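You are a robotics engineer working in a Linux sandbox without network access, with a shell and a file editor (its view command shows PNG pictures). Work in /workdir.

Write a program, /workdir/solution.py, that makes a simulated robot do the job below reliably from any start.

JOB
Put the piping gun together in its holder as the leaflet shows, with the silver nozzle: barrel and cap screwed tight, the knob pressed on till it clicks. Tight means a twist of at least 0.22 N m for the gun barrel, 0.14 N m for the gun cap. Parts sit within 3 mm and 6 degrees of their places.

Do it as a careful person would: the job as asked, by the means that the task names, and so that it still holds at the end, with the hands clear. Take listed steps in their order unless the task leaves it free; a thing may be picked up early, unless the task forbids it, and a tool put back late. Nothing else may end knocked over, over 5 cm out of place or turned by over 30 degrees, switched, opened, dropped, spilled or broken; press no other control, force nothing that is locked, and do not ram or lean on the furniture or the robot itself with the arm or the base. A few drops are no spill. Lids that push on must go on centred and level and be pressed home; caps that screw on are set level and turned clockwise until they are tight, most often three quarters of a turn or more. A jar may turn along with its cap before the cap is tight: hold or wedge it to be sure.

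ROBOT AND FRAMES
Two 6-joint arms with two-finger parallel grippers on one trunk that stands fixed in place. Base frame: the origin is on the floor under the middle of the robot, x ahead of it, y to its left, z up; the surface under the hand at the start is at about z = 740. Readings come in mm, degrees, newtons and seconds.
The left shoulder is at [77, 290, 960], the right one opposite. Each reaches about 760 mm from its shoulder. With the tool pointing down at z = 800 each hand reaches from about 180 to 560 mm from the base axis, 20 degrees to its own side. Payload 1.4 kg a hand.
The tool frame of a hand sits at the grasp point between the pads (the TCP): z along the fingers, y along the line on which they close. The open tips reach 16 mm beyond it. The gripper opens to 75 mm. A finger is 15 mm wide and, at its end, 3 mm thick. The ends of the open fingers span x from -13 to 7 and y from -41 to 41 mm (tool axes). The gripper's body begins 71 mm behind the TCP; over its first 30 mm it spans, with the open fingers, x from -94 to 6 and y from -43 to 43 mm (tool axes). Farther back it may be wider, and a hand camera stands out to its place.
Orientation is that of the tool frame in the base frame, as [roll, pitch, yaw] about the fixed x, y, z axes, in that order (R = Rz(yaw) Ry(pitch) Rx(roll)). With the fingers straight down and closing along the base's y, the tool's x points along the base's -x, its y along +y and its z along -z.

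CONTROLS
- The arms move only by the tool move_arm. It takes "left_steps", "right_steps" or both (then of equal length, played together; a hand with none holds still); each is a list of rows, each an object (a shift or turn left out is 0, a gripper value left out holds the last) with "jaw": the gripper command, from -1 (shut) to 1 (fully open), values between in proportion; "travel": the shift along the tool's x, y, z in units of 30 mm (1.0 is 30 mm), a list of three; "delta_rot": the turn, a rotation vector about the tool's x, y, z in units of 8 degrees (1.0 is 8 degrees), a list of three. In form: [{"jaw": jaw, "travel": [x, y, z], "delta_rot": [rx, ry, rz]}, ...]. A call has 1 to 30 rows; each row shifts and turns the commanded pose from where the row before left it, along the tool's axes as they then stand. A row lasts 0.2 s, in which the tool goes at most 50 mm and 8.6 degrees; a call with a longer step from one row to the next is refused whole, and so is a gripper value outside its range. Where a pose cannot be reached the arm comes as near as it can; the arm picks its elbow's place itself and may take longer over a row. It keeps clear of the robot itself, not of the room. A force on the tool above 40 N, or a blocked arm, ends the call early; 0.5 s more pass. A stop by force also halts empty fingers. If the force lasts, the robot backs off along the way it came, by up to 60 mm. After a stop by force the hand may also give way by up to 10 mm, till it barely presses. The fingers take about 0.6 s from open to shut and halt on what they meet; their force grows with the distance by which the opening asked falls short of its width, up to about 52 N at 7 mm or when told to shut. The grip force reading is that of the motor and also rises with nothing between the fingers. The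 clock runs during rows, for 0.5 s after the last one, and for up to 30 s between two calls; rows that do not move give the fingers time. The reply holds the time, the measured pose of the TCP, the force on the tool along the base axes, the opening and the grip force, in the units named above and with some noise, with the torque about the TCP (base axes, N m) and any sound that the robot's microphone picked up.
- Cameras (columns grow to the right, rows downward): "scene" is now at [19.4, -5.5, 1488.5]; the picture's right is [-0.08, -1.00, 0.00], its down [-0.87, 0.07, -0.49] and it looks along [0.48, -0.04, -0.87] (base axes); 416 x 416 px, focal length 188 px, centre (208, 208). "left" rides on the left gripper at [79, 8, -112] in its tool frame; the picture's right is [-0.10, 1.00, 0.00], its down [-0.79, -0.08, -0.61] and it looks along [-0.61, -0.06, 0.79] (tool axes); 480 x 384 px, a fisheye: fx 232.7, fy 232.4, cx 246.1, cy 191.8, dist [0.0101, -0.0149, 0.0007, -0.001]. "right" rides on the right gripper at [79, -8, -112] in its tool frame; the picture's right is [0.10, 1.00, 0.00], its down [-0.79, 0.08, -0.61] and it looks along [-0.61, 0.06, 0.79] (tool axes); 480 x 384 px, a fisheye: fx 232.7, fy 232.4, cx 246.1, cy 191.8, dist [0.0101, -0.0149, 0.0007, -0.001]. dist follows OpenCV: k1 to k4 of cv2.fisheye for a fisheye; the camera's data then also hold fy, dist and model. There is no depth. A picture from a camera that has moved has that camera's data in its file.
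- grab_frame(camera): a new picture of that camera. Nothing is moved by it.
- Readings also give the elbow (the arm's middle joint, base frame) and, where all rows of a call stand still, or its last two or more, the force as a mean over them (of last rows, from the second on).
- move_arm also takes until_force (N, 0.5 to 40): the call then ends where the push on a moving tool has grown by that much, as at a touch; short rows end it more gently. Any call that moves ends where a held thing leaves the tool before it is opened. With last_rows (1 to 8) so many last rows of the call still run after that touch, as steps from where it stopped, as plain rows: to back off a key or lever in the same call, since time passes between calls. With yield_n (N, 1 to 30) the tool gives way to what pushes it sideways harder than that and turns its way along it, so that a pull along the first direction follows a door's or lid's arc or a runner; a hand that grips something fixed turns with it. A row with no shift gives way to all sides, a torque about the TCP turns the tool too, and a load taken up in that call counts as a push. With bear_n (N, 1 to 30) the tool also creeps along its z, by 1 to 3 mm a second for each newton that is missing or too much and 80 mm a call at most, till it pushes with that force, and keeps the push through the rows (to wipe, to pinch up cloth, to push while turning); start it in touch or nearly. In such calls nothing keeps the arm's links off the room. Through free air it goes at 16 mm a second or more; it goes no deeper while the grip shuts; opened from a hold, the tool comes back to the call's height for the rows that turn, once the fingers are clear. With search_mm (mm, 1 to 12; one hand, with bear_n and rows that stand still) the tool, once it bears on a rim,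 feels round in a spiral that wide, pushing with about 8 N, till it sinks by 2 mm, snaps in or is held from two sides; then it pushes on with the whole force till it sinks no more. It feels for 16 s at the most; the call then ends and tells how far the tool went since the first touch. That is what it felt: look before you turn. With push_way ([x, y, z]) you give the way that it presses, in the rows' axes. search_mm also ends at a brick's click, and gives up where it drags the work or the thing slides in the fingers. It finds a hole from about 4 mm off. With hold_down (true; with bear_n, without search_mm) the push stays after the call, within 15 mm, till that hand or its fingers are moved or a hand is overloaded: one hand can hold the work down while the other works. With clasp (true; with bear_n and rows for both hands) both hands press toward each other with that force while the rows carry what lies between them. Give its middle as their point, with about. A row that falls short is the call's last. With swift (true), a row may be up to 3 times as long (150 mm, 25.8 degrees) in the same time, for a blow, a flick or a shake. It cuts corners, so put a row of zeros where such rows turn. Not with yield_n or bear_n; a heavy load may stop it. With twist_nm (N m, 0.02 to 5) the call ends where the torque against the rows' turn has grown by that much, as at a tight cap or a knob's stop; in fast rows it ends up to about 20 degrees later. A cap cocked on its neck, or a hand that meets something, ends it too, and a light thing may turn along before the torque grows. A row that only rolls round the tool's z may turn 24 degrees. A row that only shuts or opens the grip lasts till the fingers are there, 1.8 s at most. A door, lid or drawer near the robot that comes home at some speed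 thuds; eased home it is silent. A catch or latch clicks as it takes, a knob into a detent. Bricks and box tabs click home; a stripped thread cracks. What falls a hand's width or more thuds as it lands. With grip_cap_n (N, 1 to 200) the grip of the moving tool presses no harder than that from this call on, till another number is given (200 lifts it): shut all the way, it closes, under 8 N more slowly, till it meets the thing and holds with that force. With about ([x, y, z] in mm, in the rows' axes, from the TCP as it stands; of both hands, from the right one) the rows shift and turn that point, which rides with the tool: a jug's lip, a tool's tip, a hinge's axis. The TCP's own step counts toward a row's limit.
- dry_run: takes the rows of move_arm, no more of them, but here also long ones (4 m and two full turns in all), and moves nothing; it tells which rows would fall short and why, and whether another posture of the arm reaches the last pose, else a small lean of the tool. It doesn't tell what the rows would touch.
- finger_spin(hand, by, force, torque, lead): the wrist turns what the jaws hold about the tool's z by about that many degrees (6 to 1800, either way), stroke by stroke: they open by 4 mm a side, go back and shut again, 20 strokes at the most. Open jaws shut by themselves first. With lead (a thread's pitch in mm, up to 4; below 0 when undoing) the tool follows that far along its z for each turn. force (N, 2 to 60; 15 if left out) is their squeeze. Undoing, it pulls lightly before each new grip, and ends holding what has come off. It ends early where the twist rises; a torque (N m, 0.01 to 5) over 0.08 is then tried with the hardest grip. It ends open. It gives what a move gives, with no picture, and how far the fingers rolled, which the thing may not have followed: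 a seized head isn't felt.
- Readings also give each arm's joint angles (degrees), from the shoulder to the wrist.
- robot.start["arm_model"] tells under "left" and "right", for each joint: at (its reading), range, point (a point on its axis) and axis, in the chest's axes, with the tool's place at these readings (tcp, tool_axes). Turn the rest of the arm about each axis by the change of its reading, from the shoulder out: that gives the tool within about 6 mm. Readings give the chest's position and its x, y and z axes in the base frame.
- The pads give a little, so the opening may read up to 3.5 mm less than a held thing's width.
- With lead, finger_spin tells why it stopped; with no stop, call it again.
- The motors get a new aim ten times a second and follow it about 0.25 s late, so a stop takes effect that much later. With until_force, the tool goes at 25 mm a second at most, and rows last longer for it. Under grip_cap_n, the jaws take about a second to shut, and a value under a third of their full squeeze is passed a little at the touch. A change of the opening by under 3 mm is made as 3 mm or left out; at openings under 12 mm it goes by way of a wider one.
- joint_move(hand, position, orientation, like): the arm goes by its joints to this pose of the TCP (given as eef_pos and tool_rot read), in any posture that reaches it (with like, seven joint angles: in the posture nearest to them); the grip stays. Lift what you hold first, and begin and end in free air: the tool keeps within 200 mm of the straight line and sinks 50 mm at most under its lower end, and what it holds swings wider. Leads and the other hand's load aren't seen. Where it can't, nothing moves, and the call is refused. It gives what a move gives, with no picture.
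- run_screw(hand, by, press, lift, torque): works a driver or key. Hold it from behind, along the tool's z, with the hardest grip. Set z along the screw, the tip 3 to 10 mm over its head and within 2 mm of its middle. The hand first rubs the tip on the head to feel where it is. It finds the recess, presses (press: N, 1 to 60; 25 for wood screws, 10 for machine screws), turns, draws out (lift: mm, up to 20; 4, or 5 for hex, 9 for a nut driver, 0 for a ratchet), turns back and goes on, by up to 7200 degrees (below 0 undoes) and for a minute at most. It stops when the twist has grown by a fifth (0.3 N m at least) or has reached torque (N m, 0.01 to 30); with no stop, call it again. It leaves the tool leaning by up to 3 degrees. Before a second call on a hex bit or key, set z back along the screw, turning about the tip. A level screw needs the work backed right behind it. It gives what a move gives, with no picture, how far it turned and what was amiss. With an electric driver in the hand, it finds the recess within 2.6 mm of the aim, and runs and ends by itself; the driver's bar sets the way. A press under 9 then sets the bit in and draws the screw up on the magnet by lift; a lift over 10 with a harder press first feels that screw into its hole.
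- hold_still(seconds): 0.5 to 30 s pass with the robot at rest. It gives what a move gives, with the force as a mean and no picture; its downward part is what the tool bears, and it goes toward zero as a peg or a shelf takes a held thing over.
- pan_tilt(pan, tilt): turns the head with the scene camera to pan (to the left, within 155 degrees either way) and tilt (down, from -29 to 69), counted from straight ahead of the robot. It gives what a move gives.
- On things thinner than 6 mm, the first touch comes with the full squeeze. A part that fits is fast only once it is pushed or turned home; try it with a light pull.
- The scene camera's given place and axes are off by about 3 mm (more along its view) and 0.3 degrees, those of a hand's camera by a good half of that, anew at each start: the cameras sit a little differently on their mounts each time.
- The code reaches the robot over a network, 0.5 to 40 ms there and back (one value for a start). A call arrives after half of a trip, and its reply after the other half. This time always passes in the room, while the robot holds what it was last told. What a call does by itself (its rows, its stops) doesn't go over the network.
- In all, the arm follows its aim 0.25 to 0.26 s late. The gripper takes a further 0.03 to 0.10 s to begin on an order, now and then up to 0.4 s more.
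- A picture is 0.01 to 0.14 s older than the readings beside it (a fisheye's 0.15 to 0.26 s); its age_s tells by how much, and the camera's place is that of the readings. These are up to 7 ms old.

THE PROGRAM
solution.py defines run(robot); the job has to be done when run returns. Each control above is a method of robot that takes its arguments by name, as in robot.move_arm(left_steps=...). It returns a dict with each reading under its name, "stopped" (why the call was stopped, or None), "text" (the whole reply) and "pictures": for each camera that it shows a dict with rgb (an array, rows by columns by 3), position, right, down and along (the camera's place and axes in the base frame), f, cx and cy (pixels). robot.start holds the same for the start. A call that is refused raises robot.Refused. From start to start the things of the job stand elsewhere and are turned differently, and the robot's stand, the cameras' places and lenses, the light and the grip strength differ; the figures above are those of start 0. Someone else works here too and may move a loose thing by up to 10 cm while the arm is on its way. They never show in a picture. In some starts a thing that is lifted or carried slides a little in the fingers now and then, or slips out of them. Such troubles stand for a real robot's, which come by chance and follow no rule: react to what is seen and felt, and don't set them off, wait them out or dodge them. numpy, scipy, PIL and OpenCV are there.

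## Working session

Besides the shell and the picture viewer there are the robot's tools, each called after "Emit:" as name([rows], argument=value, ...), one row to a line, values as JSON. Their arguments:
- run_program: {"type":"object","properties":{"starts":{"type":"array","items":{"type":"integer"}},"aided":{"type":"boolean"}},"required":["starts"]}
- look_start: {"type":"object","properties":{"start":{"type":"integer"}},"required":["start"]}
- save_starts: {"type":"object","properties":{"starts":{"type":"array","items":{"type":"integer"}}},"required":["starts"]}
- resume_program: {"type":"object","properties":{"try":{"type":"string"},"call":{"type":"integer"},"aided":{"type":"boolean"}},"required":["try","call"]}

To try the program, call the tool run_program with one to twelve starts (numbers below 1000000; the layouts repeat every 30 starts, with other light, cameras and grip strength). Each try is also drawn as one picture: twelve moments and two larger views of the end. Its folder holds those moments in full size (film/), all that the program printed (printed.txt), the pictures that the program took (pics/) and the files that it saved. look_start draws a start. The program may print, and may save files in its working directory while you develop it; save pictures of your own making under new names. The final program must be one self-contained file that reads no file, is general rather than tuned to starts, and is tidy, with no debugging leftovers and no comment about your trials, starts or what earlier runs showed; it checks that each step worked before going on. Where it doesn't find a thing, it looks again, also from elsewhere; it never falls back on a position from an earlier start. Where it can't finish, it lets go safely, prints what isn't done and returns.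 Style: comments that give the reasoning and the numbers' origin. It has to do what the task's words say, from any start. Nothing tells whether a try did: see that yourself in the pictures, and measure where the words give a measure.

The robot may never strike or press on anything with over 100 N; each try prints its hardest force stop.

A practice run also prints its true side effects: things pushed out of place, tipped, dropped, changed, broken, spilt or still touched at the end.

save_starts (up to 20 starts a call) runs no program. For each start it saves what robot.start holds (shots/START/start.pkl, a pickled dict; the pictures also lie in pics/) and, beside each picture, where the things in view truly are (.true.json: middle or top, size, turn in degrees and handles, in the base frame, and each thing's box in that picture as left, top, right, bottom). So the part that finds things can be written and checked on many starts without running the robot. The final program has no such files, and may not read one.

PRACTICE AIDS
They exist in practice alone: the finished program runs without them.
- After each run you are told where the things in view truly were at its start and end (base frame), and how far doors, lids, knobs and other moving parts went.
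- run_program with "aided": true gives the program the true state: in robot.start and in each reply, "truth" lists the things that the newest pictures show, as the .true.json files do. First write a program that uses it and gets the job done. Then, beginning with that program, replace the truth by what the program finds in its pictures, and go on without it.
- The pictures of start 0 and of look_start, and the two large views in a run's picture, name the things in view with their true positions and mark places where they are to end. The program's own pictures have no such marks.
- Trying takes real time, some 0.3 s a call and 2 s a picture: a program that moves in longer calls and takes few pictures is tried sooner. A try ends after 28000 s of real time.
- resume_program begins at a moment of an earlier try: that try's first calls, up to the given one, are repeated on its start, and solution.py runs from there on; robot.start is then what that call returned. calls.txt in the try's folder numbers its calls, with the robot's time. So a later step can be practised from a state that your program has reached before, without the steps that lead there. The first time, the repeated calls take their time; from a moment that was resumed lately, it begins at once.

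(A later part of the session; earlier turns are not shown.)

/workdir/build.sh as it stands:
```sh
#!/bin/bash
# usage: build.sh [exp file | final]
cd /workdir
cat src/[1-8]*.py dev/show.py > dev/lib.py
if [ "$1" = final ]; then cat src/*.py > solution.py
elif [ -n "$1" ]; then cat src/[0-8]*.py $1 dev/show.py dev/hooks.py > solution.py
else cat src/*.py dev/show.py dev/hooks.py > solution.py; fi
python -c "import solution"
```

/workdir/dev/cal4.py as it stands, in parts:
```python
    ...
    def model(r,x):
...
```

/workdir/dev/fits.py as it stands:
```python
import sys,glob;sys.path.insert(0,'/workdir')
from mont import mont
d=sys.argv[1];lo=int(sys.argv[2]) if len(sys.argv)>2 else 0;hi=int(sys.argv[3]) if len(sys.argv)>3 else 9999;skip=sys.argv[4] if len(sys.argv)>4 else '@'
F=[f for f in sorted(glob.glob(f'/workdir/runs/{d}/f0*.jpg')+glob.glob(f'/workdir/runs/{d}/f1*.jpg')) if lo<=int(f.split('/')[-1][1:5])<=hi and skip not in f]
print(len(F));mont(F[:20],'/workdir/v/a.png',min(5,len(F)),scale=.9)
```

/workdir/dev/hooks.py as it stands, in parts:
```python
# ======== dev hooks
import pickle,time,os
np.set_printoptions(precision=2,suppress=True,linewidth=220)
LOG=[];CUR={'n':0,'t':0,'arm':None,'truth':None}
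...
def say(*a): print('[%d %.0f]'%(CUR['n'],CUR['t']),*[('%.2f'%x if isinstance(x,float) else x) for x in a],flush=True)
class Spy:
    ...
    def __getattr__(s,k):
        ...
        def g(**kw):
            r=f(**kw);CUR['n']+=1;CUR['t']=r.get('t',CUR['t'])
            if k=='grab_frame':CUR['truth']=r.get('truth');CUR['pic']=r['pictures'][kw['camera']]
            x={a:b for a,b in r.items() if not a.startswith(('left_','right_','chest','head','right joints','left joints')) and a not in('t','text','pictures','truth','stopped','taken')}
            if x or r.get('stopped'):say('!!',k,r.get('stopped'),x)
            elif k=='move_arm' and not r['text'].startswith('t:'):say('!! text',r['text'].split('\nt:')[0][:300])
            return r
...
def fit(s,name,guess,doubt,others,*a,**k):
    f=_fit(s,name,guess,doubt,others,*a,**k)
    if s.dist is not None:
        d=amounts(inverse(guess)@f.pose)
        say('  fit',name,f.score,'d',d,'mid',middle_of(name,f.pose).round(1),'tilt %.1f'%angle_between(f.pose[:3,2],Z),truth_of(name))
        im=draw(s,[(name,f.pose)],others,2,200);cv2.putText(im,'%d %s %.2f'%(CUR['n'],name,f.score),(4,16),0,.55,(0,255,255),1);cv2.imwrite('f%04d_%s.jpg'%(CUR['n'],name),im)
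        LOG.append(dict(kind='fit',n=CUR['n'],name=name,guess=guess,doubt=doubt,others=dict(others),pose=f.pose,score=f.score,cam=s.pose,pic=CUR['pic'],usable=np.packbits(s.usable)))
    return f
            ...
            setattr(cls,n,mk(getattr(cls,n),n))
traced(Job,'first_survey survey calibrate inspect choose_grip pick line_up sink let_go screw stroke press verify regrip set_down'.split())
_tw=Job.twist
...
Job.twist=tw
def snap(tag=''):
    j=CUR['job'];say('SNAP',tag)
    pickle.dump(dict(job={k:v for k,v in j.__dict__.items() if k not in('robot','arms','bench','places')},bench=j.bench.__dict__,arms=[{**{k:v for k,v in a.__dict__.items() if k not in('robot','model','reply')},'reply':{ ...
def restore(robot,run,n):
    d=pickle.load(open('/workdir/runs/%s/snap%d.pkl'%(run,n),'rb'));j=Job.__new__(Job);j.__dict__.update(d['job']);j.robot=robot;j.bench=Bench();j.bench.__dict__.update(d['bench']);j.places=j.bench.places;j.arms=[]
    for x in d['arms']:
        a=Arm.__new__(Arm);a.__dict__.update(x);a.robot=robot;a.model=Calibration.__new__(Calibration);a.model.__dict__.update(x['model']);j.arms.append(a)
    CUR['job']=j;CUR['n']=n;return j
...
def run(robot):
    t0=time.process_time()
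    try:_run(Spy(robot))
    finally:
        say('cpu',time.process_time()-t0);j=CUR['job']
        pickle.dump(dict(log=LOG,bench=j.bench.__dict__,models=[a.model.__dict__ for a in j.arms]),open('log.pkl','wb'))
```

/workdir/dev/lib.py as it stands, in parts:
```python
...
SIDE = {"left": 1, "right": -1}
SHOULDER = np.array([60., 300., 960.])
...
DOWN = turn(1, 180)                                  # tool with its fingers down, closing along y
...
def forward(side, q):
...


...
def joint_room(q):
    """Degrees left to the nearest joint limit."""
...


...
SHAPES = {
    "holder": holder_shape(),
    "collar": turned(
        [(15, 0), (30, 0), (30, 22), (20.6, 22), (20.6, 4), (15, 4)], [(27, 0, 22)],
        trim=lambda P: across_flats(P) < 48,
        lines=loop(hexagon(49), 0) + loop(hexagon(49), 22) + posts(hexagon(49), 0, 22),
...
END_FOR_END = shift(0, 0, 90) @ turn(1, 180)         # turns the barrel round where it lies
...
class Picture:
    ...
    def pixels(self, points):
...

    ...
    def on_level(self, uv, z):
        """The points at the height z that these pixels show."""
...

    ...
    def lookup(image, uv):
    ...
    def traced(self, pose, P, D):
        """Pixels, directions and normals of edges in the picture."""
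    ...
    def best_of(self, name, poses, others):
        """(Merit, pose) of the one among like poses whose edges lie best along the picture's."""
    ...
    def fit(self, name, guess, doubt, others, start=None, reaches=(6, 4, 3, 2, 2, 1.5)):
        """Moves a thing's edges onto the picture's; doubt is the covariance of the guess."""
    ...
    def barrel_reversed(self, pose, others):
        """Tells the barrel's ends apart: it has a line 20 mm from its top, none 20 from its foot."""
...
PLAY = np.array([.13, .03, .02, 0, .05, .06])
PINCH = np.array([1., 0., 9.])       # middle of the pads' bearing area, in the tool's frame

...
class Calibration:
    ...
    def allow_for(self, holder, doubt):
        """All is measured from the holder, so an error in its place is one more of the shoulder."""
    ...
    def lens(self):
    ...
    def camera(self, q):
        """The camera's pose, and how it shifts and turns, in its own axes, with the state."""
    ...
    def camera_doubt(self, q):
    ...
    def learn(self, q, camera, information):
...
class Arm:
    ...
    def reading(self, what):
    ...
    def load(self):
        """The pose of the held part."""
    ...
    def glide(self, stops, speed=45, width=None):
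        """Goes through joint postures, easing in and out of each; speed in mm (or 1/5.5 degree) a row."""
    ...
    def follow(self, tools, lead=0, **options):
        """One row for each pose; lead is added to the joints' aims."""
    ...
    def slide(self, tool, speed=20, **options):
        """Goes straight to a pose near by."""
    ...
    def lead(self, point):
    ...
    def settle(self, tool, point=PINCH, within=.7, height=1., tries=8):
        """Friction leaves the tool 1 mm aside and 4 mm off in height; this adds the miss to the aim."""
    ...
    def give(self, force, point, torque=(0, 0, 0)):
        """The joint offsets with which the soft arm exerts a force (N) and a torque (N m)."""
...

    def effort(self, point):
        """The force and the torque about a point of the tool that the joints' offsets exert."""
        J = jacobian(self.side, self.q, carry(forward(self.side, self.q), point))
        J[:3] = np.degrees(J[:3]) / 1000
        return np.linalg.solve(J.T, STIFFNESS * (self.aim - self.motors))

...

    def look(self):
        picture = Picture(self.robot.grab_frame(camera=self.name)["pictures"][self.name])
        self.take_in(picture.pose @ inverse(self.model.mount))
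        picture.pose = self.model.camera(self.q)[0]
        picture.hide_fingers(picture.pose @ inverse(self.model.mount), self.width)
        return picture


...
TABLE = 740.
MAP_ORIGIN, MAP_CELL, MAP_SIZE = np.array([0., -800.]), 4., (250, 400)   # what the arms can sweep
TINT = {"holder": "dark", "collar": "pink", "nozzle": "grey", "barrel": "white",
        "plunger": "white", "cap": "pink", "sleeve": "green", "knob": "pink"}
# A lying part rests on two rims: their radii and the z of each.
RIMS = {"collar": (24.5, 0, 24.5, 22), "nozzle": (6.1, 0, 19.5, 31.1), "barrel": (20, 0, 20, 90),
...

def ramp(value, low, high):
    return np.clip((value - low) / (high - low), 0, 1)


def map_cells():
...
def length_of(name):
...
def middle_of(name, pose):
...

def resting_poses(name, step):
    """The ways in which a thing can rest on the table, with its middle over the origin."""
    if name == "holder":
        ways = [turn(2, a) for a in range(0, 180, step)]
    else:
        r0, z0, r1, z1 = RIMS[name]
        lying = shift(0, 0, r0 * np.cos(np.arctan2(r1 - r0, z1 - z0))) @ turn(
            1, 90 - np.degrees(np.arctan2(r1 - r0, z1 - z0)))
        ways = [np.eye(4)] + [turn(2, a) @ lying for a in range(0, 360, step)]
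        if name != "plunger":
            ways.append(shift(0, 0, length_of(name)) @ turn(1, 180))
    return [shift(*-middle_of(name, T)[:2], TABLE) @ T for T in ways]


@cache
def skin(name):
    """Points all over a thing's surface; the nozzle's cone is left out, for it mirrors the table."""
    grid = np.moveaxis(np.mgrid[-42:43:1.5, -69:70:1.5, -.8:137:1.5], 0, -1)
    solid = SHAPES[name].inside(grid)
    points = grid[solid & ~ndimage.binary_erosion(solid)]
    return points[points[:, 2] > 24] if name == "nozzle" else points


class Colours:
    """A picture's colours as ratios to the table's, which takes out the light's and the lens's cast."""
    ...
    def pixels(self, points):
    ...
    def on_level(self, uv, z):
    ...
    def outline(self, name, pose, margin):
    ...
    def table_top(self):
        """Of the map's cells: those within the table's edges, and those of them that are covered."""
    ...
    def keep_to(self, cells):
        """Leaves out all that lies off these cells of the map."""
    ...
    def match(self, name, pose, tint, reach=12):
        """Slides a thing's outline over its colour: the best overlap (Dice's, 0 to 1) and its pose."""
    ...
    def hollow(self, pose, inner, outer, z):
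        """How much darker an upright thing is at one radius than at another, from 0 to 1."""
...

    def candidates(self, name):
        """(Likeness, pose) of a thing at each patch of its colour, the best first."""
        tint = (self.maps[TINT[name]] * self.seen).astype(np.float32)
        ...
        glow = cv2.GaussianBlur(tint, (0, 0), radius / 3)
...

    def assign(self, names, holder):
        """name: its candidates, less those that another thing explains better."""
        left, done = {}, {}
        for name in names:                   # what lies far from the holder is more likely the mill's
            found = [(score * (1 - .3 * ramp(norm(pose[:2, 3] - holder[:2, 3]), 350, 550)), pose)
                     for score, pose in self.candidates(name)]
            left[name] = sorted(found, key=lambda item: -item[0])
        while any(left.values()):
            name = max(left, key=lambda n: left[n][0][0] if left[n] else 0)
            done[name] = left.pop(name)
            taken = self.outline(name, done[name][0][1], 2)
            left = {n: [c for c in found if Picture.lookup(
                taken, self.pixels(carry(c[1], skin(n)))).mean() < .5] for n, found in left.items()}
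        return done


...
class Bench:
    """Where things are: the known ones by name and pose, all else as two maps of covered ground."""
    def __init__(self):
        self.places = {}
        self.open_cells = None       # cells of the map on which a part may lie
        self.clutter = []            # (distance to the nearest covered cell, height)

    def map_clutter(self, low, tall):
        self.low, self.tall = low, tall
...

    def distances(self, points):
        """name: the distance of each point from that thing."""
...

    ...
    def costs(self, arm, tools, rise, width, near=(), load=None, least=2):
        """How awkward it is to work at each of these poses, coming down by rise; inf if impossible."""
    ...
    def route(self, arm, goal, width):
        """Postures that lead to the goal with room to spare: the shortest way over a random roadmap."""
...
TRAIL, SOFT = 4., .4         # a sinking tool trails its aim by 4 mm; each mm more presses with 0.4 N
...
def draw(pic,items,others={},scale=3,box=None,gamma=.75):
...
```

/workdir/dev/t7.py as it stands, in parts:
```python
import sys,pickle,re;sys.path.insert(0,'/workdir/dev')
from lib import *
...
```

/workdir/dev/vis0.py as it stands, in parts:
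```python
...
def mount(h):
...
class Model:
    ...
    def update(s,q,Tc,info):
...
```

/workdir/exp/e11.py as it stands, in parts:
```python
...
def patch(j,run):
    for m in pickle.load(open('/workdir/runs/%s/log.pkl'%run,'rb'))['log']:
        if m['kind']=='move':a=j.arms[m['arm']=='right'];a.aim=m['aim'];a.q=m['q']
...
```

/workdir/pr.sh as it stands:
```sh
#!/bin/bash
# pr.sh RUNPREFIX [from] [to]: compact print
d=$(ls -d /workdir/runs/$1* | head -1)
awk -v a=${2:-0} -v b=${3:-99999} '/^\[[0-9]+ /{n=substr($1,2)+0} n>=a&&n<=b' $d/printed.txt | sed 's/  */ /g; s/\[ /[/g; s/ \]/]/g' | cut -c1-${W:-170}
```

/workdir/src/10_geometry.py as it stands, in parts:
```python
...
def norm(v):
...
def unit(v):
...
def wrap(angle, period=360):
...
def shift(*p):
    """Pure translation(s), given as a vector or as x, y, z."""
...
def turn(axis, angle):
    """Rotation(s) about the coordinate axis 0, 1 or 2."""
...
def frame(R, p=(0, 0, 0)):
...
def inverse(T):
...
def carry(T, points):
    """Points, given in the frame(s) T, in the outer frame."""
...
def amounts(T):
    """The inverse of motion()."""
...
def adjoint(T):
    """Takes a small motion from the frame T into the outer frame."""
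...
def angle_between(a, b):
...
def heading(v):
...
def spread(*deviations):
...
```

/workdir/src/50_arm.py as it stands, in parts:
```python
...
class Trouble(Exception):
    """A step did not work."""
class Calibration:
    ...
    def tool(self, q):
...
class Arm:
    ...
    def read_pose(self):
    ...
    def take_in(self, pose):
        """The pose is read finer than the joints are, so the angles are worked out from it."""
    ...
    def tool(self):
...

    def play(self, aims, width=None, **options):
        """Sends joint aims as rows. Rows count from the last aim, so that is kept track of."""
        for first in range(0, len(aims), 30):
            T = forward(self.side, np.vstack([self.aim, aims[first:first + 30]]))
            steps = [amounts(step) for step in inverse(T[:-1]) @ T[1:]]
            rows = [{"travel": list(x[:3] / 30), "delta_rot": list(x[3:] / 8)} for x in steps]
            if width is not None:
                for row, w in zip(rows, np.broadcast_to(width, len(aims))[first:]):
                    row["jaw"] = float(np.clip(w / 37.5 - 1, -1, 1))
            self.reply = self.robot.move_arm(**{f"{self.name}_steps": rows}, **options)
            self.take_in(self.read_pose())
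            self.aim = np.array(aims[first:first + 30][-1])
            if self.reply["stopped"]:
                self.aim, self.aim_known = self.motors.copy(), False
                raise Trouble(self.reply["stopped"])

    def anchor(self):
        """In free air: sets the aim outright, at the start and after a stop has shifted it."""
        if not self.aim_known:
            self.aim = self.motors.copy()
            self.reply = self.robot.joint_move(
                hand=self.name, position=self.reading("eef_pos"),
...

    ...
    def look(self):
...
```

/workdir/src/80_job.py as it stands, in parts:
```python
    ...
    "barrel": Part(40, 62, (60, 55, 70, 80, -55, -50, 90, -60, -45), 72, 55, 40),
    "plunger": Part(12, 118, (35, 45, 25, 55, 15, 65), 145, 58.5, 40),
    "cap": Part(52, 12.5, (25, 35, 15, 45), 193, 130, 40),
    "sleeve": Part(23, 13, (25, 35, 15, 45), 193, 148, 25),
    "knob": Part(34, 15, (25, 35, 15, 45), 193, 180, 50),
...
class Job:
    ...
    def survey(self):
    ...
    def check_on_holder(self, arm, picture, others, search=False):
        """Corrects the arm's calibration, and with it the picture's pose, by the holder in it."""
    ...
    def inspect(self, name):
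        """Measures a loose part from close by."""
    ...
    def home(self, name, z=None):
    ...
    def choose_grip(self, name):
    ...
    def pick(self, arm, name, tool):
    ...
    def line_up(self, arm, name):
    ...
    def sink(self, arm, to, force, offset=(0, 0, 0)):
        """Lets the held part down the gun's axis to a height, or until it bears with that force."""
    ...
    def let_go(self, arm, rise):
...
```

```bash
cd /workdir; ./pr.sh 019 0 549 | grep -v ' > ' | cut -c1-120 | awk '/twist/{ if ($4>0.05 || ++k%4==0) print; next} {print}'
```

```text
[439 0] left 25 15.00
[442 601] fit holder 0.76 d [-0.2 0.24 -0.21 0.03 0.04 -0.02] mid [439.8 -7.2 768.6] tilt 0.1 
[454 620] twist -0.03 Mz 0.04 yaw -38.4 lag 0.6 [-2.4 -1.3 154.7] [0.3, 0.6, 4.9] 50.60 15.40
[458 628] [435.0, 0.0, 890.0] yaw -138.0 tilt 0 [435.0, 0.0, 840.0] yaw 105.0 tilt 0
[469 642] twist -0.05 Mz 0.07 yaw -38.6 lag 0.4 [-2.8 -0.6 151.5] [-2.9, 1.8, 1.5] 50.90 14.40
[473 650] [435.0, 0.0, 888.0] yaw 43.0 tilt 0 [435.0, 0.0, 840.0] yaw 105.0 tilt 0
[482 663] twist 0.02 Mz 0.10 yaw -38.1 lag 0.8 [-1.1 1.2 152.7] [-4.4, 3.3, 1.9] 50.90 15.70
[486 671] [435.0, 0.0, 887.0] yaw -136.0 tilt 0 [435.0, 0.0, 840.0] yaw 105.0 tilt 0
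[492 682] twist -0.03 Mz 0.07 yaw -38.4 lag 0.5 [-2.3 -0.6 146.1] [-2.7, 1.9, 2.5] 51.00 15.00
[496 690] [435.0, 0.0, 885.0] yaw 44.0 tilt 0 [435.0, 0.0, 840.0] yaw 105.0 tilt 0
[505 703] twist -0.04 Mz 0.04 yaw -38.5 lag 0.5 [-2.6 -1. 142.8] [-3.3, 3.1, 2.1] 51.00 14.70
[509 711] [435.0, 0.0, 884.0] yaw -135.0 tilt 0 [435.0, 0.0, 840.0] yaw 105.0 tilt 0
[516 723] twist 0.19 Mz 0.25 yaw -36.9 lag 2.0 [-0.9 0.7 140.8] [-3.8, 2.6, 3.0] 51.20 13.40
[520 730] [435.0, 0.0, 882.0] yaw 47.0 tilt 0 [435.0, 0.0, 840.0] yaw 105.0 tilt 0
[523 734] twist 0.11 Mz 0.18 yaw 140.5 lag 1.4 [-0.6 1.1 141.8] [3.9, -2.5, 8.4] 50.90 41.40
[524 735] twist 0.17 Mz 0.24 yaw 138.9 lag 1.8 [-0.6 1.2 141.7] [0.9, -1.9, 5.2] 50.90 41.10
[525 736] twist 0.18 Mz 0.28 yaw 136.9 lag 1.9 [-0.7 1.4 141.5] [1.7, -2.4, 5.7] 50.90 41.20
[526 736] twist 0.17 Mz 0.25 yaw 134.8 lag 1.8 [-0.9 1.6 141.6] [1.2, -2.1, 6.6] 50.90 41.80
[527 737] twist 0.34 Mz 0.47 yaw 133.9 lag 2.9 [-0.9 1.6 141.8] [-0.2, -0.9, 5.6] 50.90 41.70
[530 741] SNAP tight
[531 741] [435.0, 0.0, 882.0] yaw 40.0 tilt 0 [435.0, 0.0, 840.0] yaw 105.0 tilt 0
[535 745] twist 0.12 Mz 0.25 yaw 140.5 lag 1.4 [0.5 0.4 143.4] [0.5, -0.6, 4.8] 50.20 52.10
[536 746] twist 0.37 Mz 0.44 yaw 140.1 lag 3.1 [0.4 0.4 143.1] [0.5, -1.6, 5.6] 50.20 52.10
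[537 747] twist 0.62 Mz 0.69 yaw 139.8 lag 4.8 [-0.2 0.9 143.] [-1.9, -0.2, 3.4] 50.20 51.80
[538 748] twist 0.88 Mz 1.03 yaw 139.4 lag 6.4 [-0.6 0.4 143.4] [2.8, -3.5, 5.9] 50.20 52.30
[539 748] twist 1.12 Mz 1.30 yaw 138.9 lag 7.9 [-1.4 0.2 143.1] [0.4, -0.7, 5.0] 50.20 52.00
[540 749] twist 1.28 Mz 1.49 yaw 138.0 lag 9.0 [-1.7 -0. 143.] [-1.5, -2.1, 5.3] 50.20 51.50
[541 750] twist 1.38 Mz 1.58 yaw 136.6 lag 9.6 [-1.5 0.1 142.9] [0.3, -1.7, 5.4] 50.40 52.30
[542 751] twist 1.41 Mz 1.54 yaw 134.8 lag 9.8 [-1. 0.6 143.] [-0.4, -0.2, 6.1] 50.60 52.00
[543 751] twist 1.29 Mz 1.51 yaw 132.0 lag 9.0 [-1.5 0.3 142.7] [-1.3, -0.9, 3.4] 50.90 52.30
[544 752] twist 1.15 Mz 1.37 yaw 129.1 lag 8.1 [-2.1 -0.2 142.4] [-4.8, 2.2, 2.5] 51.00 51.80
[545 753] twist 1.05 Mz 1.17 yaw 126.5 lag 7.5 [-1.7 -0. 142.5] [0.9, -1.4, 4.3] 51.00 52.30
[546 754] twist 0.96 Mz 1.06 yaw 123.9 lag 6.9 [-2.4 -0.4 142.1] [-4.1, 2.3, 3.9] 51.00 52.10
[547 754] twist 0.98 Mz 1.09 yaw 122.0 lag 7.0 [-2. -0. 142.6] [3.3, -3.7, 7.4] 50.90 51.70
[548 755] twist 0.70 Mz 0.89 yaw 118.3 lag 5.2 [-0.7 1.1 142.4] [-1.9, 0.5, 3.0] 50.40 51.80
[549 756] twist 0.95 Mz 1.04 yaw 117.8 lag 6.8 [-0.7 1.2 142.2] [-3.6, 1.3, 4.5] 50.20 52.00
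```

```bash
cd /workdir && python - <<'E'
s=open('src/50_arm.py').read()
a=s.index('    def play(');b=s.index('    def anchor(')
s=s[:a]+'''    def play(self, aims, width=None, **options):
        """Sends joint aims as rows. Rows count from the last aim, so that is kept track of."""
        rows, path = [], [self.aim]
        for aim, w in zip(aims, np.broadcast_to(width, len(aims))):
            x = amounts(inverse(forward(self.side, path[-1])) @ forward(self.side, aim))
            parts = int(max(norm(x[:3]) / 47, norm(x[3:]) / 8.3)) + 1      # a row's limits: 50, 8.6
            for q in np.linspace(path[-1], aim, parts + 1)[1:]:
                x = amounts(inverse(forward(self.side, path[-1])) @ forward(self.side, q))
                rows.append({"travel": list(x[:3] / 30), "delta_rot": list(x[3:] / 8)})
                if w is not None:
                    rows[-1]["jaw"] = float(np.clip(w / 37.5 - 1, -1, 1))
                path.append(q)
        for first in range(0, len(rows), 30):
            self.reply = self.robot.move_arm(**{f"{self.name}_steps": rows[first:first + 30]}, **options)
            self.take_in(self.read_pose())
            self.aim = path[min(first + 30, len(rows))]
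            if self.reply["stopped"]:
                self.aim, self.aim_known = self.motors.copy(), False
                raise Trouble(self.reply["stopped"])

'''+s[b:]
open('src/50_arm.py','w').write(s)
s=open('src/80_job.py').read()
s=s.replace('145, 58.5','145, 57.5').replace('193, 130, 40','193, 133, 40').replace('193, 148, 25','193, 150.5, 25')
open('src/80_job.py','w').write(s)
E
cat > exp/e13.py <<'E'
def fetch(j,name):
    for k in range(3):
        try:
            j.survey();j.inspect(name);arm,tool=j.choose_grip(name);say(arm.name,'pitch',angle_between(tool[:3,2],-Z));j.pick(arm,name,tool);return arm
        except Trouble:pass
def run(robot):
    j=restore(robot,'019_start0',530);j.places['cap']=j.home('cap');j.places['plunger']=j.home('plunger')
    for name in('sleeve','knob'):
        snap(name)
        arm=fetch(j,name);j.line_up(arm,name);snap('lined');z=j.sink(arm,0,5 if name=='sleeve' else 34);say('height',z)
        j.let_go(arm,30);j.places[name]=j.home(name,z);j.done.append(name)
        p=arm.look();j.check_on_holder(arm,p,j.places);p.fit(name,j.places[name],spread(1,1,2,1,1,3),j.places)
    snap('end')
E
./build.sh exp/e13.py
```

```text
(no output)
```

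Emit:
resume_program(try="019_start0", call=530, aided=true)

```text
start 0: the program crashed; ended at 832 s after 77 calls; force stops 0; side effects: pg knob is still touched; picture: runs/020_start0/film.png
truly, at the start (base frame, mm): gun collar middle [531.0, 153.0, 752.0], turned -13.0 degrees; round nozzle middle [599.0, 1.0, 757.0], turned -54.0 degrees; gun plunger middle [312.0, -96.0, 807.0], turned -128.0 degrees; dose sleeve middle [398.0, -134.0, 751.0], turned -141.0 degrees; gun barrel middle [290.0, 85.0, 760.0], turned -85.0 degrees; gun cap middle [374.0, -243.0, 749.0], turned 12.0 degrees; gun knob middle [538.0, -53.0, 752.0], turned -97.0 degrees; star nozzle middle [425.0, 154.0, 762.0], turned -90.0 degrees; nozzle block middle [425.0, 190.0, 750.0], turned -90.0 degrees; mill crank middle [340.0, 490.0, 749.0], turned 0.0 degrees
truly, at the end (base frame, mm): gun collar middle [435.0, 0.0, 802.0], turned -32.0 degrees; gun plunger middle [435.0, 0.0, 865.0], turned -128.0 degrees; dose sleeve middle [435.0, 1.0, 902.0], turned -122.0 degrees; gun barrel middle [435.0, 0.0, 840.0], turned 106.0 degrees; gun cap middle [435.0, 0.0, 882.0], turned 40.0 degrees; gun knob middle [435.0, 0.0, 935.0], turned -78.0 degrees; star nozzle middle [425.0, 154.0, 762.0], turned -90.0 degrees; nozzle block middle [425.0, 190.0, 750.0], turned -90.0 degrees; thumb nut middle [330.0, 575.0, 748.0], turned -90.0 degrees; mill crank middle [340.0, 490.0, 749.0], turned 0.0 degrees; thumb nut middle [330.0, 635.0, 748.0], turned -90.0 degrees; long shaft roller middle [453.0, 532.0, 770.0], turned 16.0 degrees; leaflet middle [766.0, -77.0, 873.0], turned -88.0 degrees; roller rest middle [495.0, 555.0, 747.0], turned -90.0 degrees; short shaft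 roller middle [537.0, 555.0, 770.0], turned 1.0 degrees
2.10
[603 828] !! move_arm None {'heard': 'snap'}
[603 828]    . knob [ -2.   -1.3 180.2] tilt [-0.1  0. ] spin 19.7 lead [-42.9 -32.9 -69.9] F [0.8, 1.5, 20.6] Mz 0.00 w 32.30 51.90
[604 829]    . knob [ -2.8  -2.  179.8] tilt [0.2 0.3] spin 19.7 lead [-49.  -37.5 -80.2] F [-1.5, -1.1, 22.2] Mz 0.04 w 32.30 51.40
[605 830]    . knob [ -4.4  -3.3 173.5] tilt [1.  0.9] spin 19.7 lead [-55.7 -42.4 -86.3] F [-1.8, -1.1, 23.9] Mz -0.01 w 32.30 52.00
[606 831]    . knob [ -3.7  -3.3 172.4] tilt [1.2 1.2] spin 19.6 lead [-57.6 -43.4 -97. ] F [-4.0, -3.3, 27.4] Mz 0.04 w 32.30 51.80
[607 832] !! move_arm stopped in row 3 (right hand): the arm was blocked; the commanded pose is now the measured one {'stops so far': 1, 'stopped in row 3 (right hand)': 'the arm was blocked; the commanded pose is now the measured one'}
[607 832]    . knob [  0.2  -0.2 182.2] tilt [-0.3  0. ] spin 19.6 lead [ 0.3 -0.2  0.4] F [-0.9, -1.5, 4.9] Mz 0.02 w 32.30 51.50
[607 832] < sink TROUBLE stopped in row 3 (right hand): the arm was blocked; the commanded pose is now the measured one
[607 832] cpu 2.23
Traceback (most recent call last):
  File "solution.py", line 1484, in run
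    try:_run(Spy(robot))
        ~~~~^^^^^^^^^^^^
  File "solution.py", line 1398, in run
    arm=fetch(j,name);j.line_up(arm,name);snap('lined');z=j.sink(arm,0,5 if name=='sleeve' else 34);say('height',z)
                                                          ~~~~~~^^^^^^^^^^^^^^^^^^^^^^^^^^^^^^^^^^^
  File "solution.py", line 1461, in g
    try:return f(s,*a,**k)
               ~^^^^^^^^^^
  File "solution.py", line 1331, in sink
    arm.follow(shift(trim + np.outer(z - free + drops, Z)) @ tool,
    ~~~~~~~~~~^^^^^^^^^^^^^^^^^^^^^^^^^^^^^^^^^^^^^^^^^^^^^^^^^^^^
  File "solution.py", line 654, in follow
    self.play(path + lead, **options)
    ~~~~~~~~~^^^^^^^^^^^^^^^^^^^^^^^^
  File "solution.py", line 1447, in play
    try:_play(s,aims,width,**k)
        ~~~~~^^^^^^^^^^^^^^^^^^
  File "solution.py", line 627, in play
    raise Trouble(self.reply["stopped"])
<run_path>.Trouble: stopped in row 3 (right hand): the arm was blocked; the commanded pose is now the measured one
```

```bash
cd /workdir; ./pr.sh 020 0 603 | grep -v ' > ' | sed 's/spin [-0-9.]* //; s/ Mz.*//' | grep -v holder; python dev/fits.py 020_start0 0 999 holder
```

```text
[530 0] SNAP sleeve
[534 752] fit sleeve 0.93 d [0.63 1.1 -0.21 0.02 -0.01 0.01] mid [401.7 -141.7 750.8] tilt 0.0 [398.0, -134.0, 751.0] yaw -141.0 tilt 0
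[534 752] right pitch 25.02
[536 753] fit sleeve 0.72 d [0.13 0.32 0.15 0.03 -0.03 -0.] mid [401.8 -141.3 750.9] tilt 0.1 [398.0, -134.0, 751.0] yaw -141.0 tilt 0
[543 761] fit sleeve 0.74 d [-0.27 -0.04 0.04 0.23 -0.05 0.] mid [400. -142.1 791.] tilt 0.4 [397.0, -134.0, 791.0] yaw -142.0 tilt 1
[544 764] . sleeve [1.1 -2.2 213.6] tilt [-0.2 0.1] lead [-1.1 2.1 -0.6] F [-0.6, -1.4, -1.0]
[545 765] . sleeve [2. -1.5 205.3] tilt [-0.1 0.1] lead [-2. 1.4 -0.3] F [2.3, 2.1, 1.0]
[546 765] fit sleeve 0.81 d [-0.07 0.01 0.16 -0. 0.07 0.] mid [442.2 -8.7 956.1] tilt 0.2 [438.0, -1.0, 956.0] yaw -122.0 tilt 0
[547 766] . sleeve [1.8 -1. 198.2] tilt [-0. 0.2] lead [-1.9 0.9 1.7] F [1.5, 0.3, -0.1]
[548 766] fit sleeve 0.78 d [-0.15 -0.1 0.02 -0.07 0.18 -0.] mid [441.1 -9.3 948.] tilt 0.5 [437.0, -1.0, 948.0] yaw -122.0 tilt 1
[548 766] SNAP lined
[549 767] . sleeve [-1.1 1.2 197.3] tilt [0.3 0.3] lead [-0.8 1.1 0.9] F [0.5, -1.0, 0.4]
[550 768] . sleeve [-0.8 1.6 196.2] tilt [0.3 0.2] lead [-0.6 0.2 0.6] F [2.1, 0.4, 0.0]
[551 768] . sleeve [-0.4 1.9 194.5] tilt [0.2 0.2] lead [-0.6 -1. 0.7] F [1.3, 1.7, 1.0]
[552 769] . sleeve [-0.5 1. 192.5] tilt [0.3 0.2] lead [-0.3 -1. 1.2] F [3.8, 3.1, 1.0]
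[553 770] . sleeve [-1.4 0.3 189.5] tilt [0.5 0.4] lead [0.8 -0.9 2.8] F [0.3, -0.5, 0.5]
[554 771] . sleeve [-0.7 0.9 179.3] tilt [0.4 0.3] lead [0.1 -1.4 0.9] F [1.6, 0.1, 0.9]
[555 773] . sleeve [-0.4 0.9 168.7] tilt [0.3 0.3] lead [-0.2 -1.5 -0.5] F [0.2, 0.7, -0.5]
[556 774] . sleeve [-1. 1. 157.7] tilt [0.2 0.2] lead [0.4 -1.6 -1.4] F [-2.4, -2.6, -0.3]
[557 776] . sleeve [-0.4 1.5 151.6] tilt [0. 0.1] lead [-0.1 -2. -7.3] F [1.3, 0.1, 3.6]
[558 776] . sleeve [-0.9 1.1 150.7] tilt [-0.1 -0.] lead [-4.8 -6.4 -12.9] F [-0.6, -0.3, 4.8]
[559 777] . sleeve [-0.8 0.9 151.1] tilt [-0.2 -0.1] lead [-6.6 -7.4 -16.8] F [3.0, 1.1, 6.2]
[560 778] . sleeve [-1.2 0.9 150.7] tilt [0.1 -0.2] lead [-8.9 -9.4 -20.7] F [-2.2, -1.4, 4.6]
[561 778] . sleeve [-0.9 0.9 150.3] tilt [0.1 -0.2] lead [-11.2 -11. -24.1] F [-3.6, -2.9, 4.5]
[562 779] . sleeve [-1.1 0.7 150.3] tilt [0.1 -0.2] lead [-13. -12.4 -27.8] F [1.3, 0.9, 8.6]
[562 779] height 150.34
[563 780] . sleeve [-0.3 1.3 151.2] tilt [-0.1 -0.3] lead [-0.8 -0.6 -0.9] F [-1.9, -1.3, 0.1]
[566 783] fit sleeve 0.77 d [-0.38 0.52 0.49 0.09 -0.28 0.] mid [439.6 -6.9 901.8] tilt 0.3 [435.0, 1.0, 902.0] yaw -122.0 tilt 0
[566 783] SNAP knob
[570 796] fit knob 0.78 d [0.68 0.94 -0.32 -0.01 0.02 0.02] mid [542.1 -60.6 751.2] tilt 0.0 [538.0, -53.0, 752.0] yaw -97.0 tilt 0
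[570 796] right pitch 24.97
[572 799] fit knob 0.78 d [-0.25 -0.42 0.31 0.05 -0.03 -0.02] mid [541.9 -61. 751.5] tilt 0.0 [538.0, -53.0, 752.0] yaw -97.0 tilt 0
[583 809] fit knob 0.67 d [-0.61 -0.2 -0.18 -0.48 0.7 0.] mid [540.8 -61.5 788.8] tilt 1.5 [536.0, -53.0, 789.0] yaw -97.0 tilt 1
[584 812] . knob [3.1 0.5 209.4] tilt [0.1 0.3] lead [-3.2 -0.5 3.6] F [3.0, -0.1, 0.8]
[585 813] . knob [1.6 -0.4 201.5] tilt [0.6 0.6] lead [-1.6 0.4 3.5] F [1.9, 0.9, 0.8]
[586 813] fit knob 0.79 d [-0.06 0.09 0.07 0.14 0.13 0.] mid [441.6 -7.8 953.] tilt 0.8 [437.0, 0.0, 953.0] yaw -78.0 tilt 0
[587 814] . knob [1.6 -0. 196.3] tilt [0.6 0.3] lead [-1.6 -0. 3.7] F [4.4, 2.5, 2.3]
[588 814] fit knob 0.75 d [0.04 -0.04 -0. 0.03 -0. -0.] mid [441.4 -7.7 947.1] tilt 0.7 [437.0, 0.0, 947.0] yaw -78.0 tilt 0
[588 814] SNAP lined
[589 815] . knob [-0.6 0.3 194.4] tilt [0.7 0.3] lead [-1.5 0. 4.] F [1.7, 0.9, 0.5]
[590 816] . knob [-0.8 0.1 193.4] tilt [0.7 0.3] lead [-0.9 0.1 3.4] F [0.8, 0.4, -0.3]
[591 816] . knob [-0.3 0.5 193.4] tilt [0.6 0.2] lead [-1.1 -0.4 2.] F [0.8, 0.6, -0.4]
[592 817] . knob [-0.5 0.4 191.1] tilt [0.6 0.2] lead [-0.8 -0.6 2.7] F [0.9, 0.7, 0.5]
[593 818] . knob [-0.5 0.4 189.5] tilt [0.7 0.3] lead [-0.5 -0.7 2.8] F [1.3, 0.8, 0.3]
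[594 819] . knob [0.9 1.3 184.1] tilt [0.2 -0.1] lead [-1.9 -1.7 -3.8] F [1.8, 0.7, 3.9]
[595 821] . knob [2.6 2.7 184.2] tilt [-1.3 -1.1] lead [-4. -3.7 -15.8] F [-3.0, -4.2, 4.3]
[596 821] . knob [-1.2 -0.2 183.1] tilt [-0.4 -0.4] lead [-15.2 -12.5 -27.1] F [-2.9, -3.5, 4.5]
[597 822] . knob [-0.8 0. 183.] tilt [-0.2 -0.3] lead [-16.3 -13.3 -30.2] F [-2.0, -0.3, 5.8]
[598 823] . knob [-0.8 -0.2 182.2] tilt [-0.4 -0.2] lead [-19.1 -15.2 -34.2] F [-2.8, -1.1, 9.1]
[599 824] . knob [-0.8 -0.2 182.1] tilt [-0.4 -0.2] lead [-21.9 -17.3 -39.3] F [-0.9, -0.8, 9.7]
[600 825] . knob [-1. -0.5 182.2] tilt [-0.3 -0.2] lead [-25.9 -20.2 -45.9] F [-1.3, -1.2, 11.2]
[601 826] . knob [-1.1 -0.6 181.8] tilt [-0.2 -0.1] lead [-31. -24.1 -53.1] F [-1.5, -1.2, 14.5]
[602 826] . knob [-1.2 -0.7 181.6] tilt [0. 0.1] lead [-36.5 -28.2 -61.5] F [-2.4, -1.7, 16.0]
[603 828] !! move_arm None {'heard': 'snap'}
[603 828] . knob [-2. -1.3 180.2] tilt [-0.1 0.] lead [-42.9 -32.9 -69.9] F [0.8, 1.5, 20.6]
11
```

View /workdir/v/a.png

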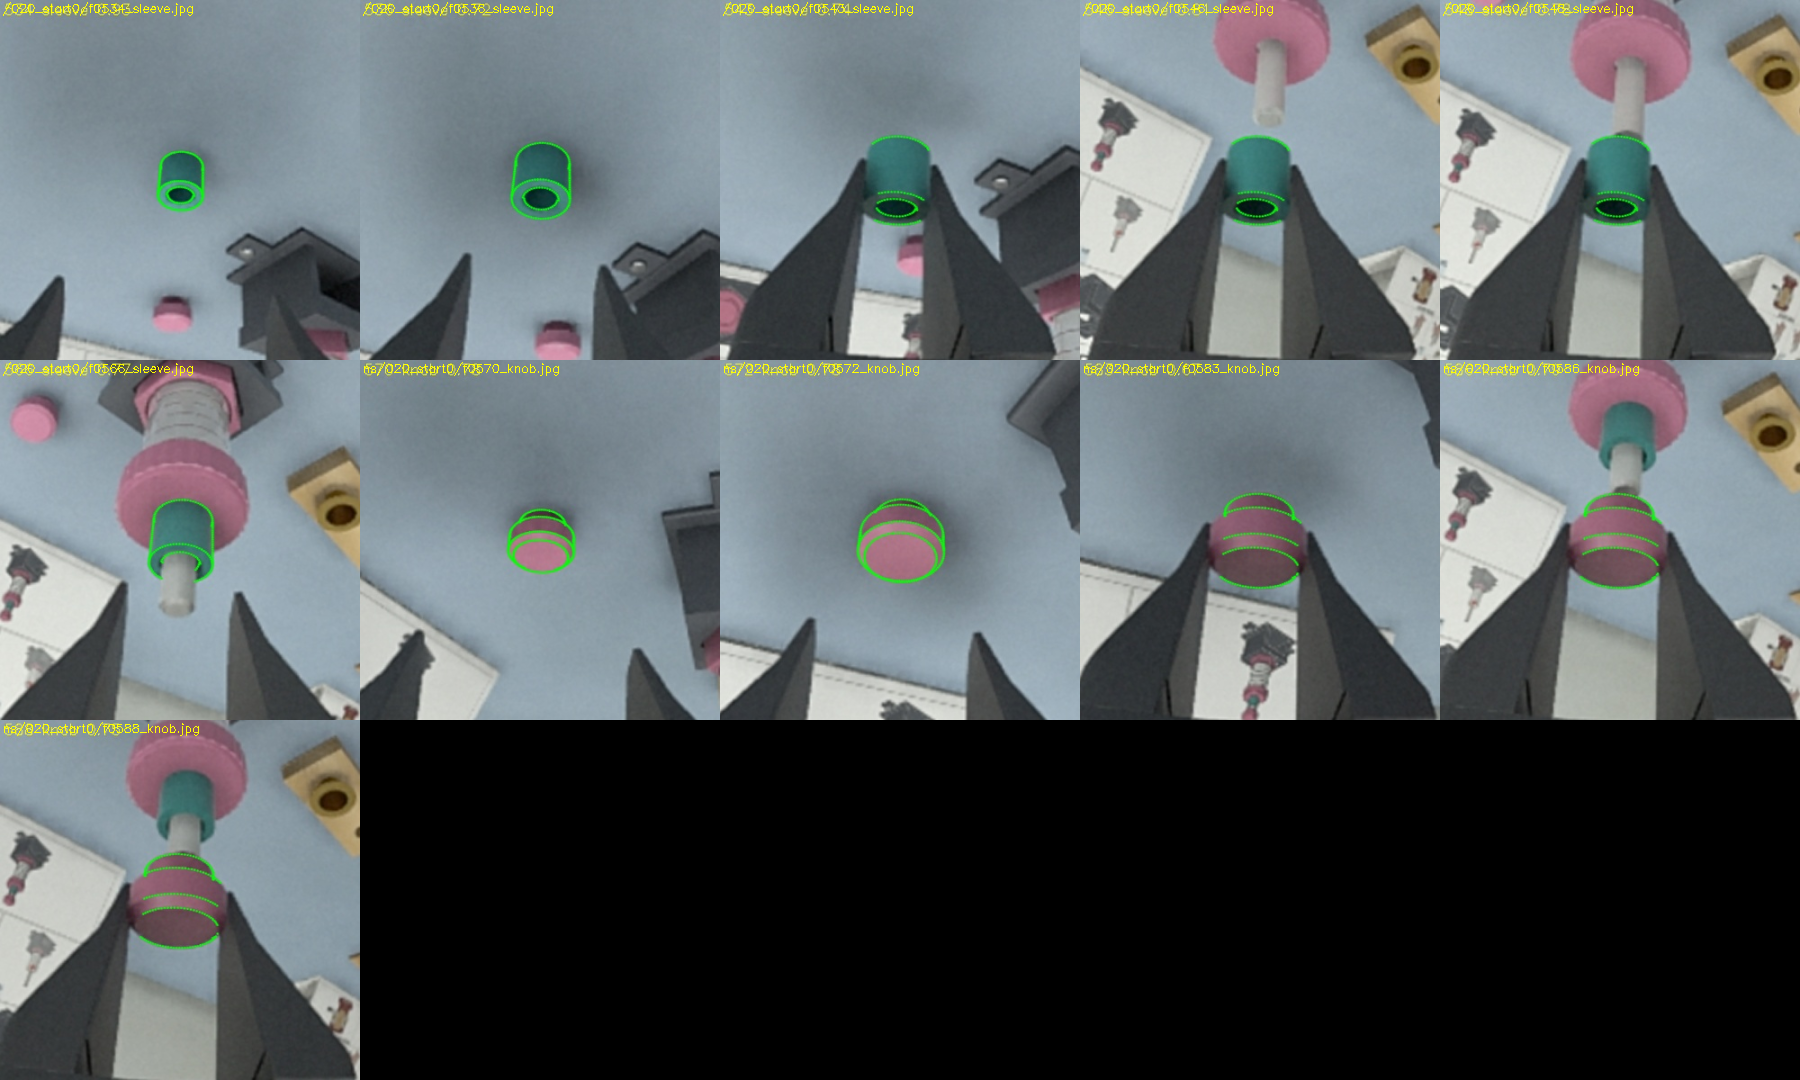

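```bash
cd /workdir && python - <<'E'
s=open('src/50_arm.py').read()
a=s.index('    def effort(');b=s.index('    def look(')
s=s[:a]+'''    def sink(self, tool, point, creep, force):
        """Goes down toward a pose until the tool bears with that force; tells the height left.

        While more than creep is left, it takes small steps and steers the point.
        """
        trim = self.lead(point) * (1, 1, 0)
        level = self.lead(point)[2] - self.miss(tool, point)[2]
        while True:
            miss = self.miss(tool, point)
            gap, push = -miss[2], SOFT * (-miss[2] - level - TRAIL)
            if push >= force or gap < -12:
                return gap
            if gap > creep or norm(miss[:2]) > 1.5:
                trim += miss * (.5, .5, 0)
            touches = push > .6
            step = 3.5 if touches else 1.5 if gap > creep else np.clip(gap - 3, 2.5, 14)
            level -= step
            # An aim far beyond a touch would also push sideways; that part of it goes in as a force.
            ahead = min(gap - level, TRAIL + (0 if touches else step))
            heights = gap - ahead + (0 if touches else np.linspace(step, 0, int(step / 5) + 2)[1:])
            self.follow(shift(trim + np.outer(heights, Z)) @ tool,
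                        self.give(-Z * SOFT * (gap - level - ahead), point))

    def rub(self, radius):
        """Circles twice while it keeps pushing, so that a part on a rim finds its way in."""
        angles = np.linspace(0, 4 * np.pi, 17)
        ways = np.c_[np.cos(angles), np.sin(angles), 0 * angles] * radius
        self.follow(shift(np.vstack([ways, 0 * Z])) @ self.model.tool(self.aim))

    def relax(self):
        self.play(np.linspace(self.aim, self.q, 3 + int(norm(self.lead(PINCH)) / 20))[1:])

    def rise(self, height):
        """Straight up, as far as the arm reaches."""
        tools = shift(np.outer(np.linspace(height, 0, 6), Z)) @ self.tool
        self.slide(tools[np.argmax(joint_room(self.model.angles(tools)) > 0)])

    def close(self, squeeze):
        self.play([self.aim] * 6, 0, grip_cap_n=squeeze)

    def open(self, width):
        self.relax()
        self.play([self.aim] * 3, width, grip_cap_n=200)

'''+s[b:]
s=s.replace("PINCH = np","TRAIL, SOFT = 4., .4                 # a sinking tool trails by 4 mm; each mm more presses with 0.4 N\nPINCH = np")
open('src/50_arm.py','w').write(s)

s=open('src/60_survey.py').read()
a=s.index('def resting_poses');b=s.index('@cache\ndef skin')
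s=s[:a]+'''def resting_poses(name, step):
    """The ways in which a thing can rest on the table, with its middle over the origin."""
    ways = [turn(2, a) for a in range(0, 180, step)] if name == "holder" else [np.eye(4)]
    if name not in ("holder", "plunger", "sleeve"):
        ways.append(shift(0, 0, length_of(name)) @ turn(1, 180))
    for radius, slope in RIMS.get(name, ()):
        lying = shift(0, 0, radius) @ turn(1, 90 - slope) @ turn(2, 30)
        ways += [turn(2, a) @ lying for a in range(0, 360, step)]
    return [shift(*-middle_of(name, T)[:2], TABLE) @ T for T in ways]


'''+s[b:]
a=s.index('# A lying part rests');b=s.index('def ramp')
s=s[:a]+'''# A lying part, by its shape: the height of its origin over the table, and the slope of its axis.
RIMS = {"collar": [(24.5, 0)], "nozzle": [(5.6, 23.3)], "barrel": [(20, 0)], "plunger": [(17, -4.7)],
        "cap": [(25.9, 0)], "sleeve": [(11.3, 0)], "knob": [(16.9, 0), (11, 26.6)]}


'''+s[b:]
a=s.index('    def candidates');b=s.index('    def assign')
s=s[:a]+'''    def patches(self, name, step):
        """For each patch of a thing's colour: (overlap, pose) of each way in which it might rest there."""
        tint = (self.maps[TINT[name]] * self.seen).astype(np.float32)
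        centre, (radius, _, _), _ = max(SHAPES[name].blocks, key=lambda block: block[1][0])
        glow = cv2.GaussianBlur(tint, (0, 0), radius / 3)
        v, u = np.nonzero((glow == cv2.dilate(glow, np.ones((15, 15)))) & (glow > .2))
        ways = [(way, carry(way, centre)) for way in resting_poses(name, step)]
        for k in np.argsort(-glow[v, u])[:14]:
            yield [self.match(name, shift(self.on_level(np.array([u[k], v[k]]), bulk[2]) - bulk) @ way, tint)
                   for way, bulk in ways]

    def likeness(self, name, overlap, pose):
        # Parts are laid out standing, the barrel lying; another way takes better proof.
        if (pose[2, 2] > .9) == (name == "barrel"):
            return .7 * overlap
        if name in ("collar", "nozzle"):
            return overlap * (.5 + .5 * self.hollow(pose, *((9, 23, 22) if name == "collar" else (3, 16, 33))))
        return overlap * (1 - .5 * (name == "cap") * self.hollow(pose, 12, 21, 17))

    def candidates(self, name):
        """(Likeness, pose) of a thing at each patch of its colour, the best first."""
        found = [best((self.likeness(name, *way), way[1]) for way in ways)
                 for ways in self.patches(name, 15 if name in ("holder", "barrel", "plunger") else 45)]
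        return ranked(item for item in found if item[0] > .3)

'''+s[b:]
a=s.index('    def assign')
s=s[:a]+'''    def assign(self, names, holder):
        """name: its candidates, less those that another thing explains better."""
        # What lies far from the holder is more likely the mill's.
        left = {name: ranked((score * (1 - .3 * ramp(norm(pose[:2, 3] - holder[:2, 3]), 350, 550)), pose)
                             for score, pose in self.candidates(name)) for name in names}
        done = {}
        while any(left.values()):
            name = max(left, key=lambda n: left[n][0][0] if left[n] else 0)
            done[name] = left.pop(name)
            taken = self.outline(name, done[name][0][1], 2)
            left = {n: [c for c in found if Picture.lookup(
                taken, self.pixels(carry(c[1], skin(n)))).mean() < .5] for n, found in left.items()}
        return done
'''
open('src/60_survey.py','w').write(s)

s=open('src/10_geometry.py').read()
s+='''

def ranked(options):
    """Options (merit, ...), the best first."""
    return sorted(options, key=lambda option: -option[0])


def best(options):
    return ranked(options)[0]
'''
open('src/10_geometry.py','w').write(s)
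E
cat > src/80_job.py <<'E'


# ---------------------------------------------------------------- the parts

@dataclass
class Part:
    """Heights are those of its lower end over the table, from the sizes of what lies below it."""
    width: float         # between the pads
    hold: float          # z on the part at which it is pinched
    clear: float         # height at which it clears the gun so far
    entry: float         # height at which its close fit begins
    rest: float          # height at which it is let go
    seat: float          # height when it is home
    twist: float = 0     # N m to tighten it to: over twice what is asked, for the reading is rough


# In the leaflet's order. The nozzle is let go where the fingers meet the collar, its tip in the hole.
PARTS = {
    "collar": Part(49, 19.5, 58, 58, 50, 50),
    "nozzle": Part(39, 32, 72, 56, 52.5, 21.5),
    "barrel": Part(40, 62, 72, 72, 64, 55, twist=.5),
    "plunger": Part(12, 116, 145, 145, 57.5, 57.5),
    "cap": Part(52, 12.5, 193, 178, 142, 133, twist=.36),
    "sleeve": Part(23, 13, 193, 193, 151, 151),
    "knob": Part(34, 15, 193, 193, 184, 183.5),
}
THREAD_LEAD = 3                                  # mm a turn, on both threads
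PARKED = np.array([-50., 0, 100, 70, 90, 0])     # out to the side, clear of the head's view
# Leans of the fingers against a part's axis. At 20 degrees the arm reaches farther than with the
# fingers straight down, and the hand's camera still sees the holder; a lying part needs more.
PITCHES = (20, 30, 10, 40, 50, 60, 70, 80, 90, -45, -55, -65)


def grip(hold, pitch):
    """The tool's pose in a part's frame."""
    return shift(0, 0, hold) @ turn(1, -pitch) @ DOWN @ shift(-PINCH)


def spins(name):
    """Turns about its axis that leave a part looking the same."""
    return turn(2, np.arange(0, 360, 60 if name == "collar" else 10))


def opening(name):
    return min(75, PARTS[name].width + 22)


def is_lying(pose):
    return abs(pose[2, 2]) < .7


def world_doubt(pose, about, *deviations):
    """A covariance given in the base's axes about a point, in the thing's own frame."""
    A = adjoint(inverse(pose) @ shift(about))
    return A @ spread(*deviations) @ A.T


def grid(reach, step, first=X, second=Y):
    d = np.arange(-reach, reach + step / 2, step)
    return shift((d[:, None, None] * first + d[:, None] * second).reshape(-1, 3))


# ---------------------------------------------------------------- looking about

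class Scout:
    """Moves the arms about the bench and keeps its picture of the bench up to date."""

    def __init__(self, robot):
        self.robot = robot
        self.arms = [Arm(robot, name) for name in SIDE]
        self.bench = Bench()
        self.places = self.bench.places
        self.done = []               # the parts that are home and fast
        self.rng = np.random.default_rng(0)

    def home(self, z):
        return self.places["holder"] @ shift(0, 0, z)

    def off_axis(self, pose):
        return norm((pose - self.places["holder"])[:2, 3])

    # ---- moving

    def travel(self, arm, tool, width=None):
        """Takes an arm round all obstacles to a pose; the other one makes way first."""
        for other in self.arms:
            if other is not arm:
                self.park(other)
        self.move(arm, arm.model.angles(tool), width)

    def move(self, arm, goal, width=None):
        if joint_room(goal) < 0:
            raise Trouble("the pose is out of the arm's reach")
        arm.anchor()
        arm.glide(self.bench.route(arm, goal, max(arm.width, width or 0)), width=width)

    def park(self, arm):
        if np.abs(arm.q - PARKED).max() > 3:
            self.move(arm, PARKED)

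    # ---- the head's camera

    def overview(self, pan=0, tilt=56):
        self.robot.pan_tilt(pan=pan, tilt=tilt)
        return Colours(Picture(self.robot.grab_frame(camera="scene")["pictures"]["scene"]))

    def first_survey(self):
        for arm in self.arms:                # nothing is known yet, but the way out is level and high
            arm.anchor()
            arm.glide([PARKED])
        for pan, tilt in ((0, 56), (15, 48), (-15, 64)):
            view = self.overview(pan, tilt)
            self.bench.map_table(*view.table_top())
            view.keep_to(self.bench.open_cells)
            found = view.candidates("holder")
            if found and found[0][0] > .6:
                break
        else:
            raise Trouble("the holder is not in sight")
        holder = view.picture.fit("holder", found[0][1], spread(3, 3, .1, .01, .01, 6), {},
                                  reaches=(1.5,) * 3).pose
        self.places["holder"] = holder = shift(*holder[:2, 3], TABLE) @ turn(2, heading(holder[:3, 0]))
        for arm in self.arms:
            arm.model.allow_for(holder, spread(4, 4, 1, .2, .2, 1))
        self.sort_out(view)

    def survey(self):
        for arm in self.arms:
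            self.park(arm)
        return self.sort_out(self.overview())

    def leave_out_gun(self, view):
        view.keep_to(self.bench.open_cells)
        for name in ("holder", *self.done):
            view.seen &= ~view.outline(name, self.places[name], 3)

    def sort_out(self, view):
        """Notes where the loose parts and all other things are; gives each part's likely poses."""
        self.leave_out_gun(view)
        found = view.assign([name for name in PARTS if name not in self.done], self.places["holder"])
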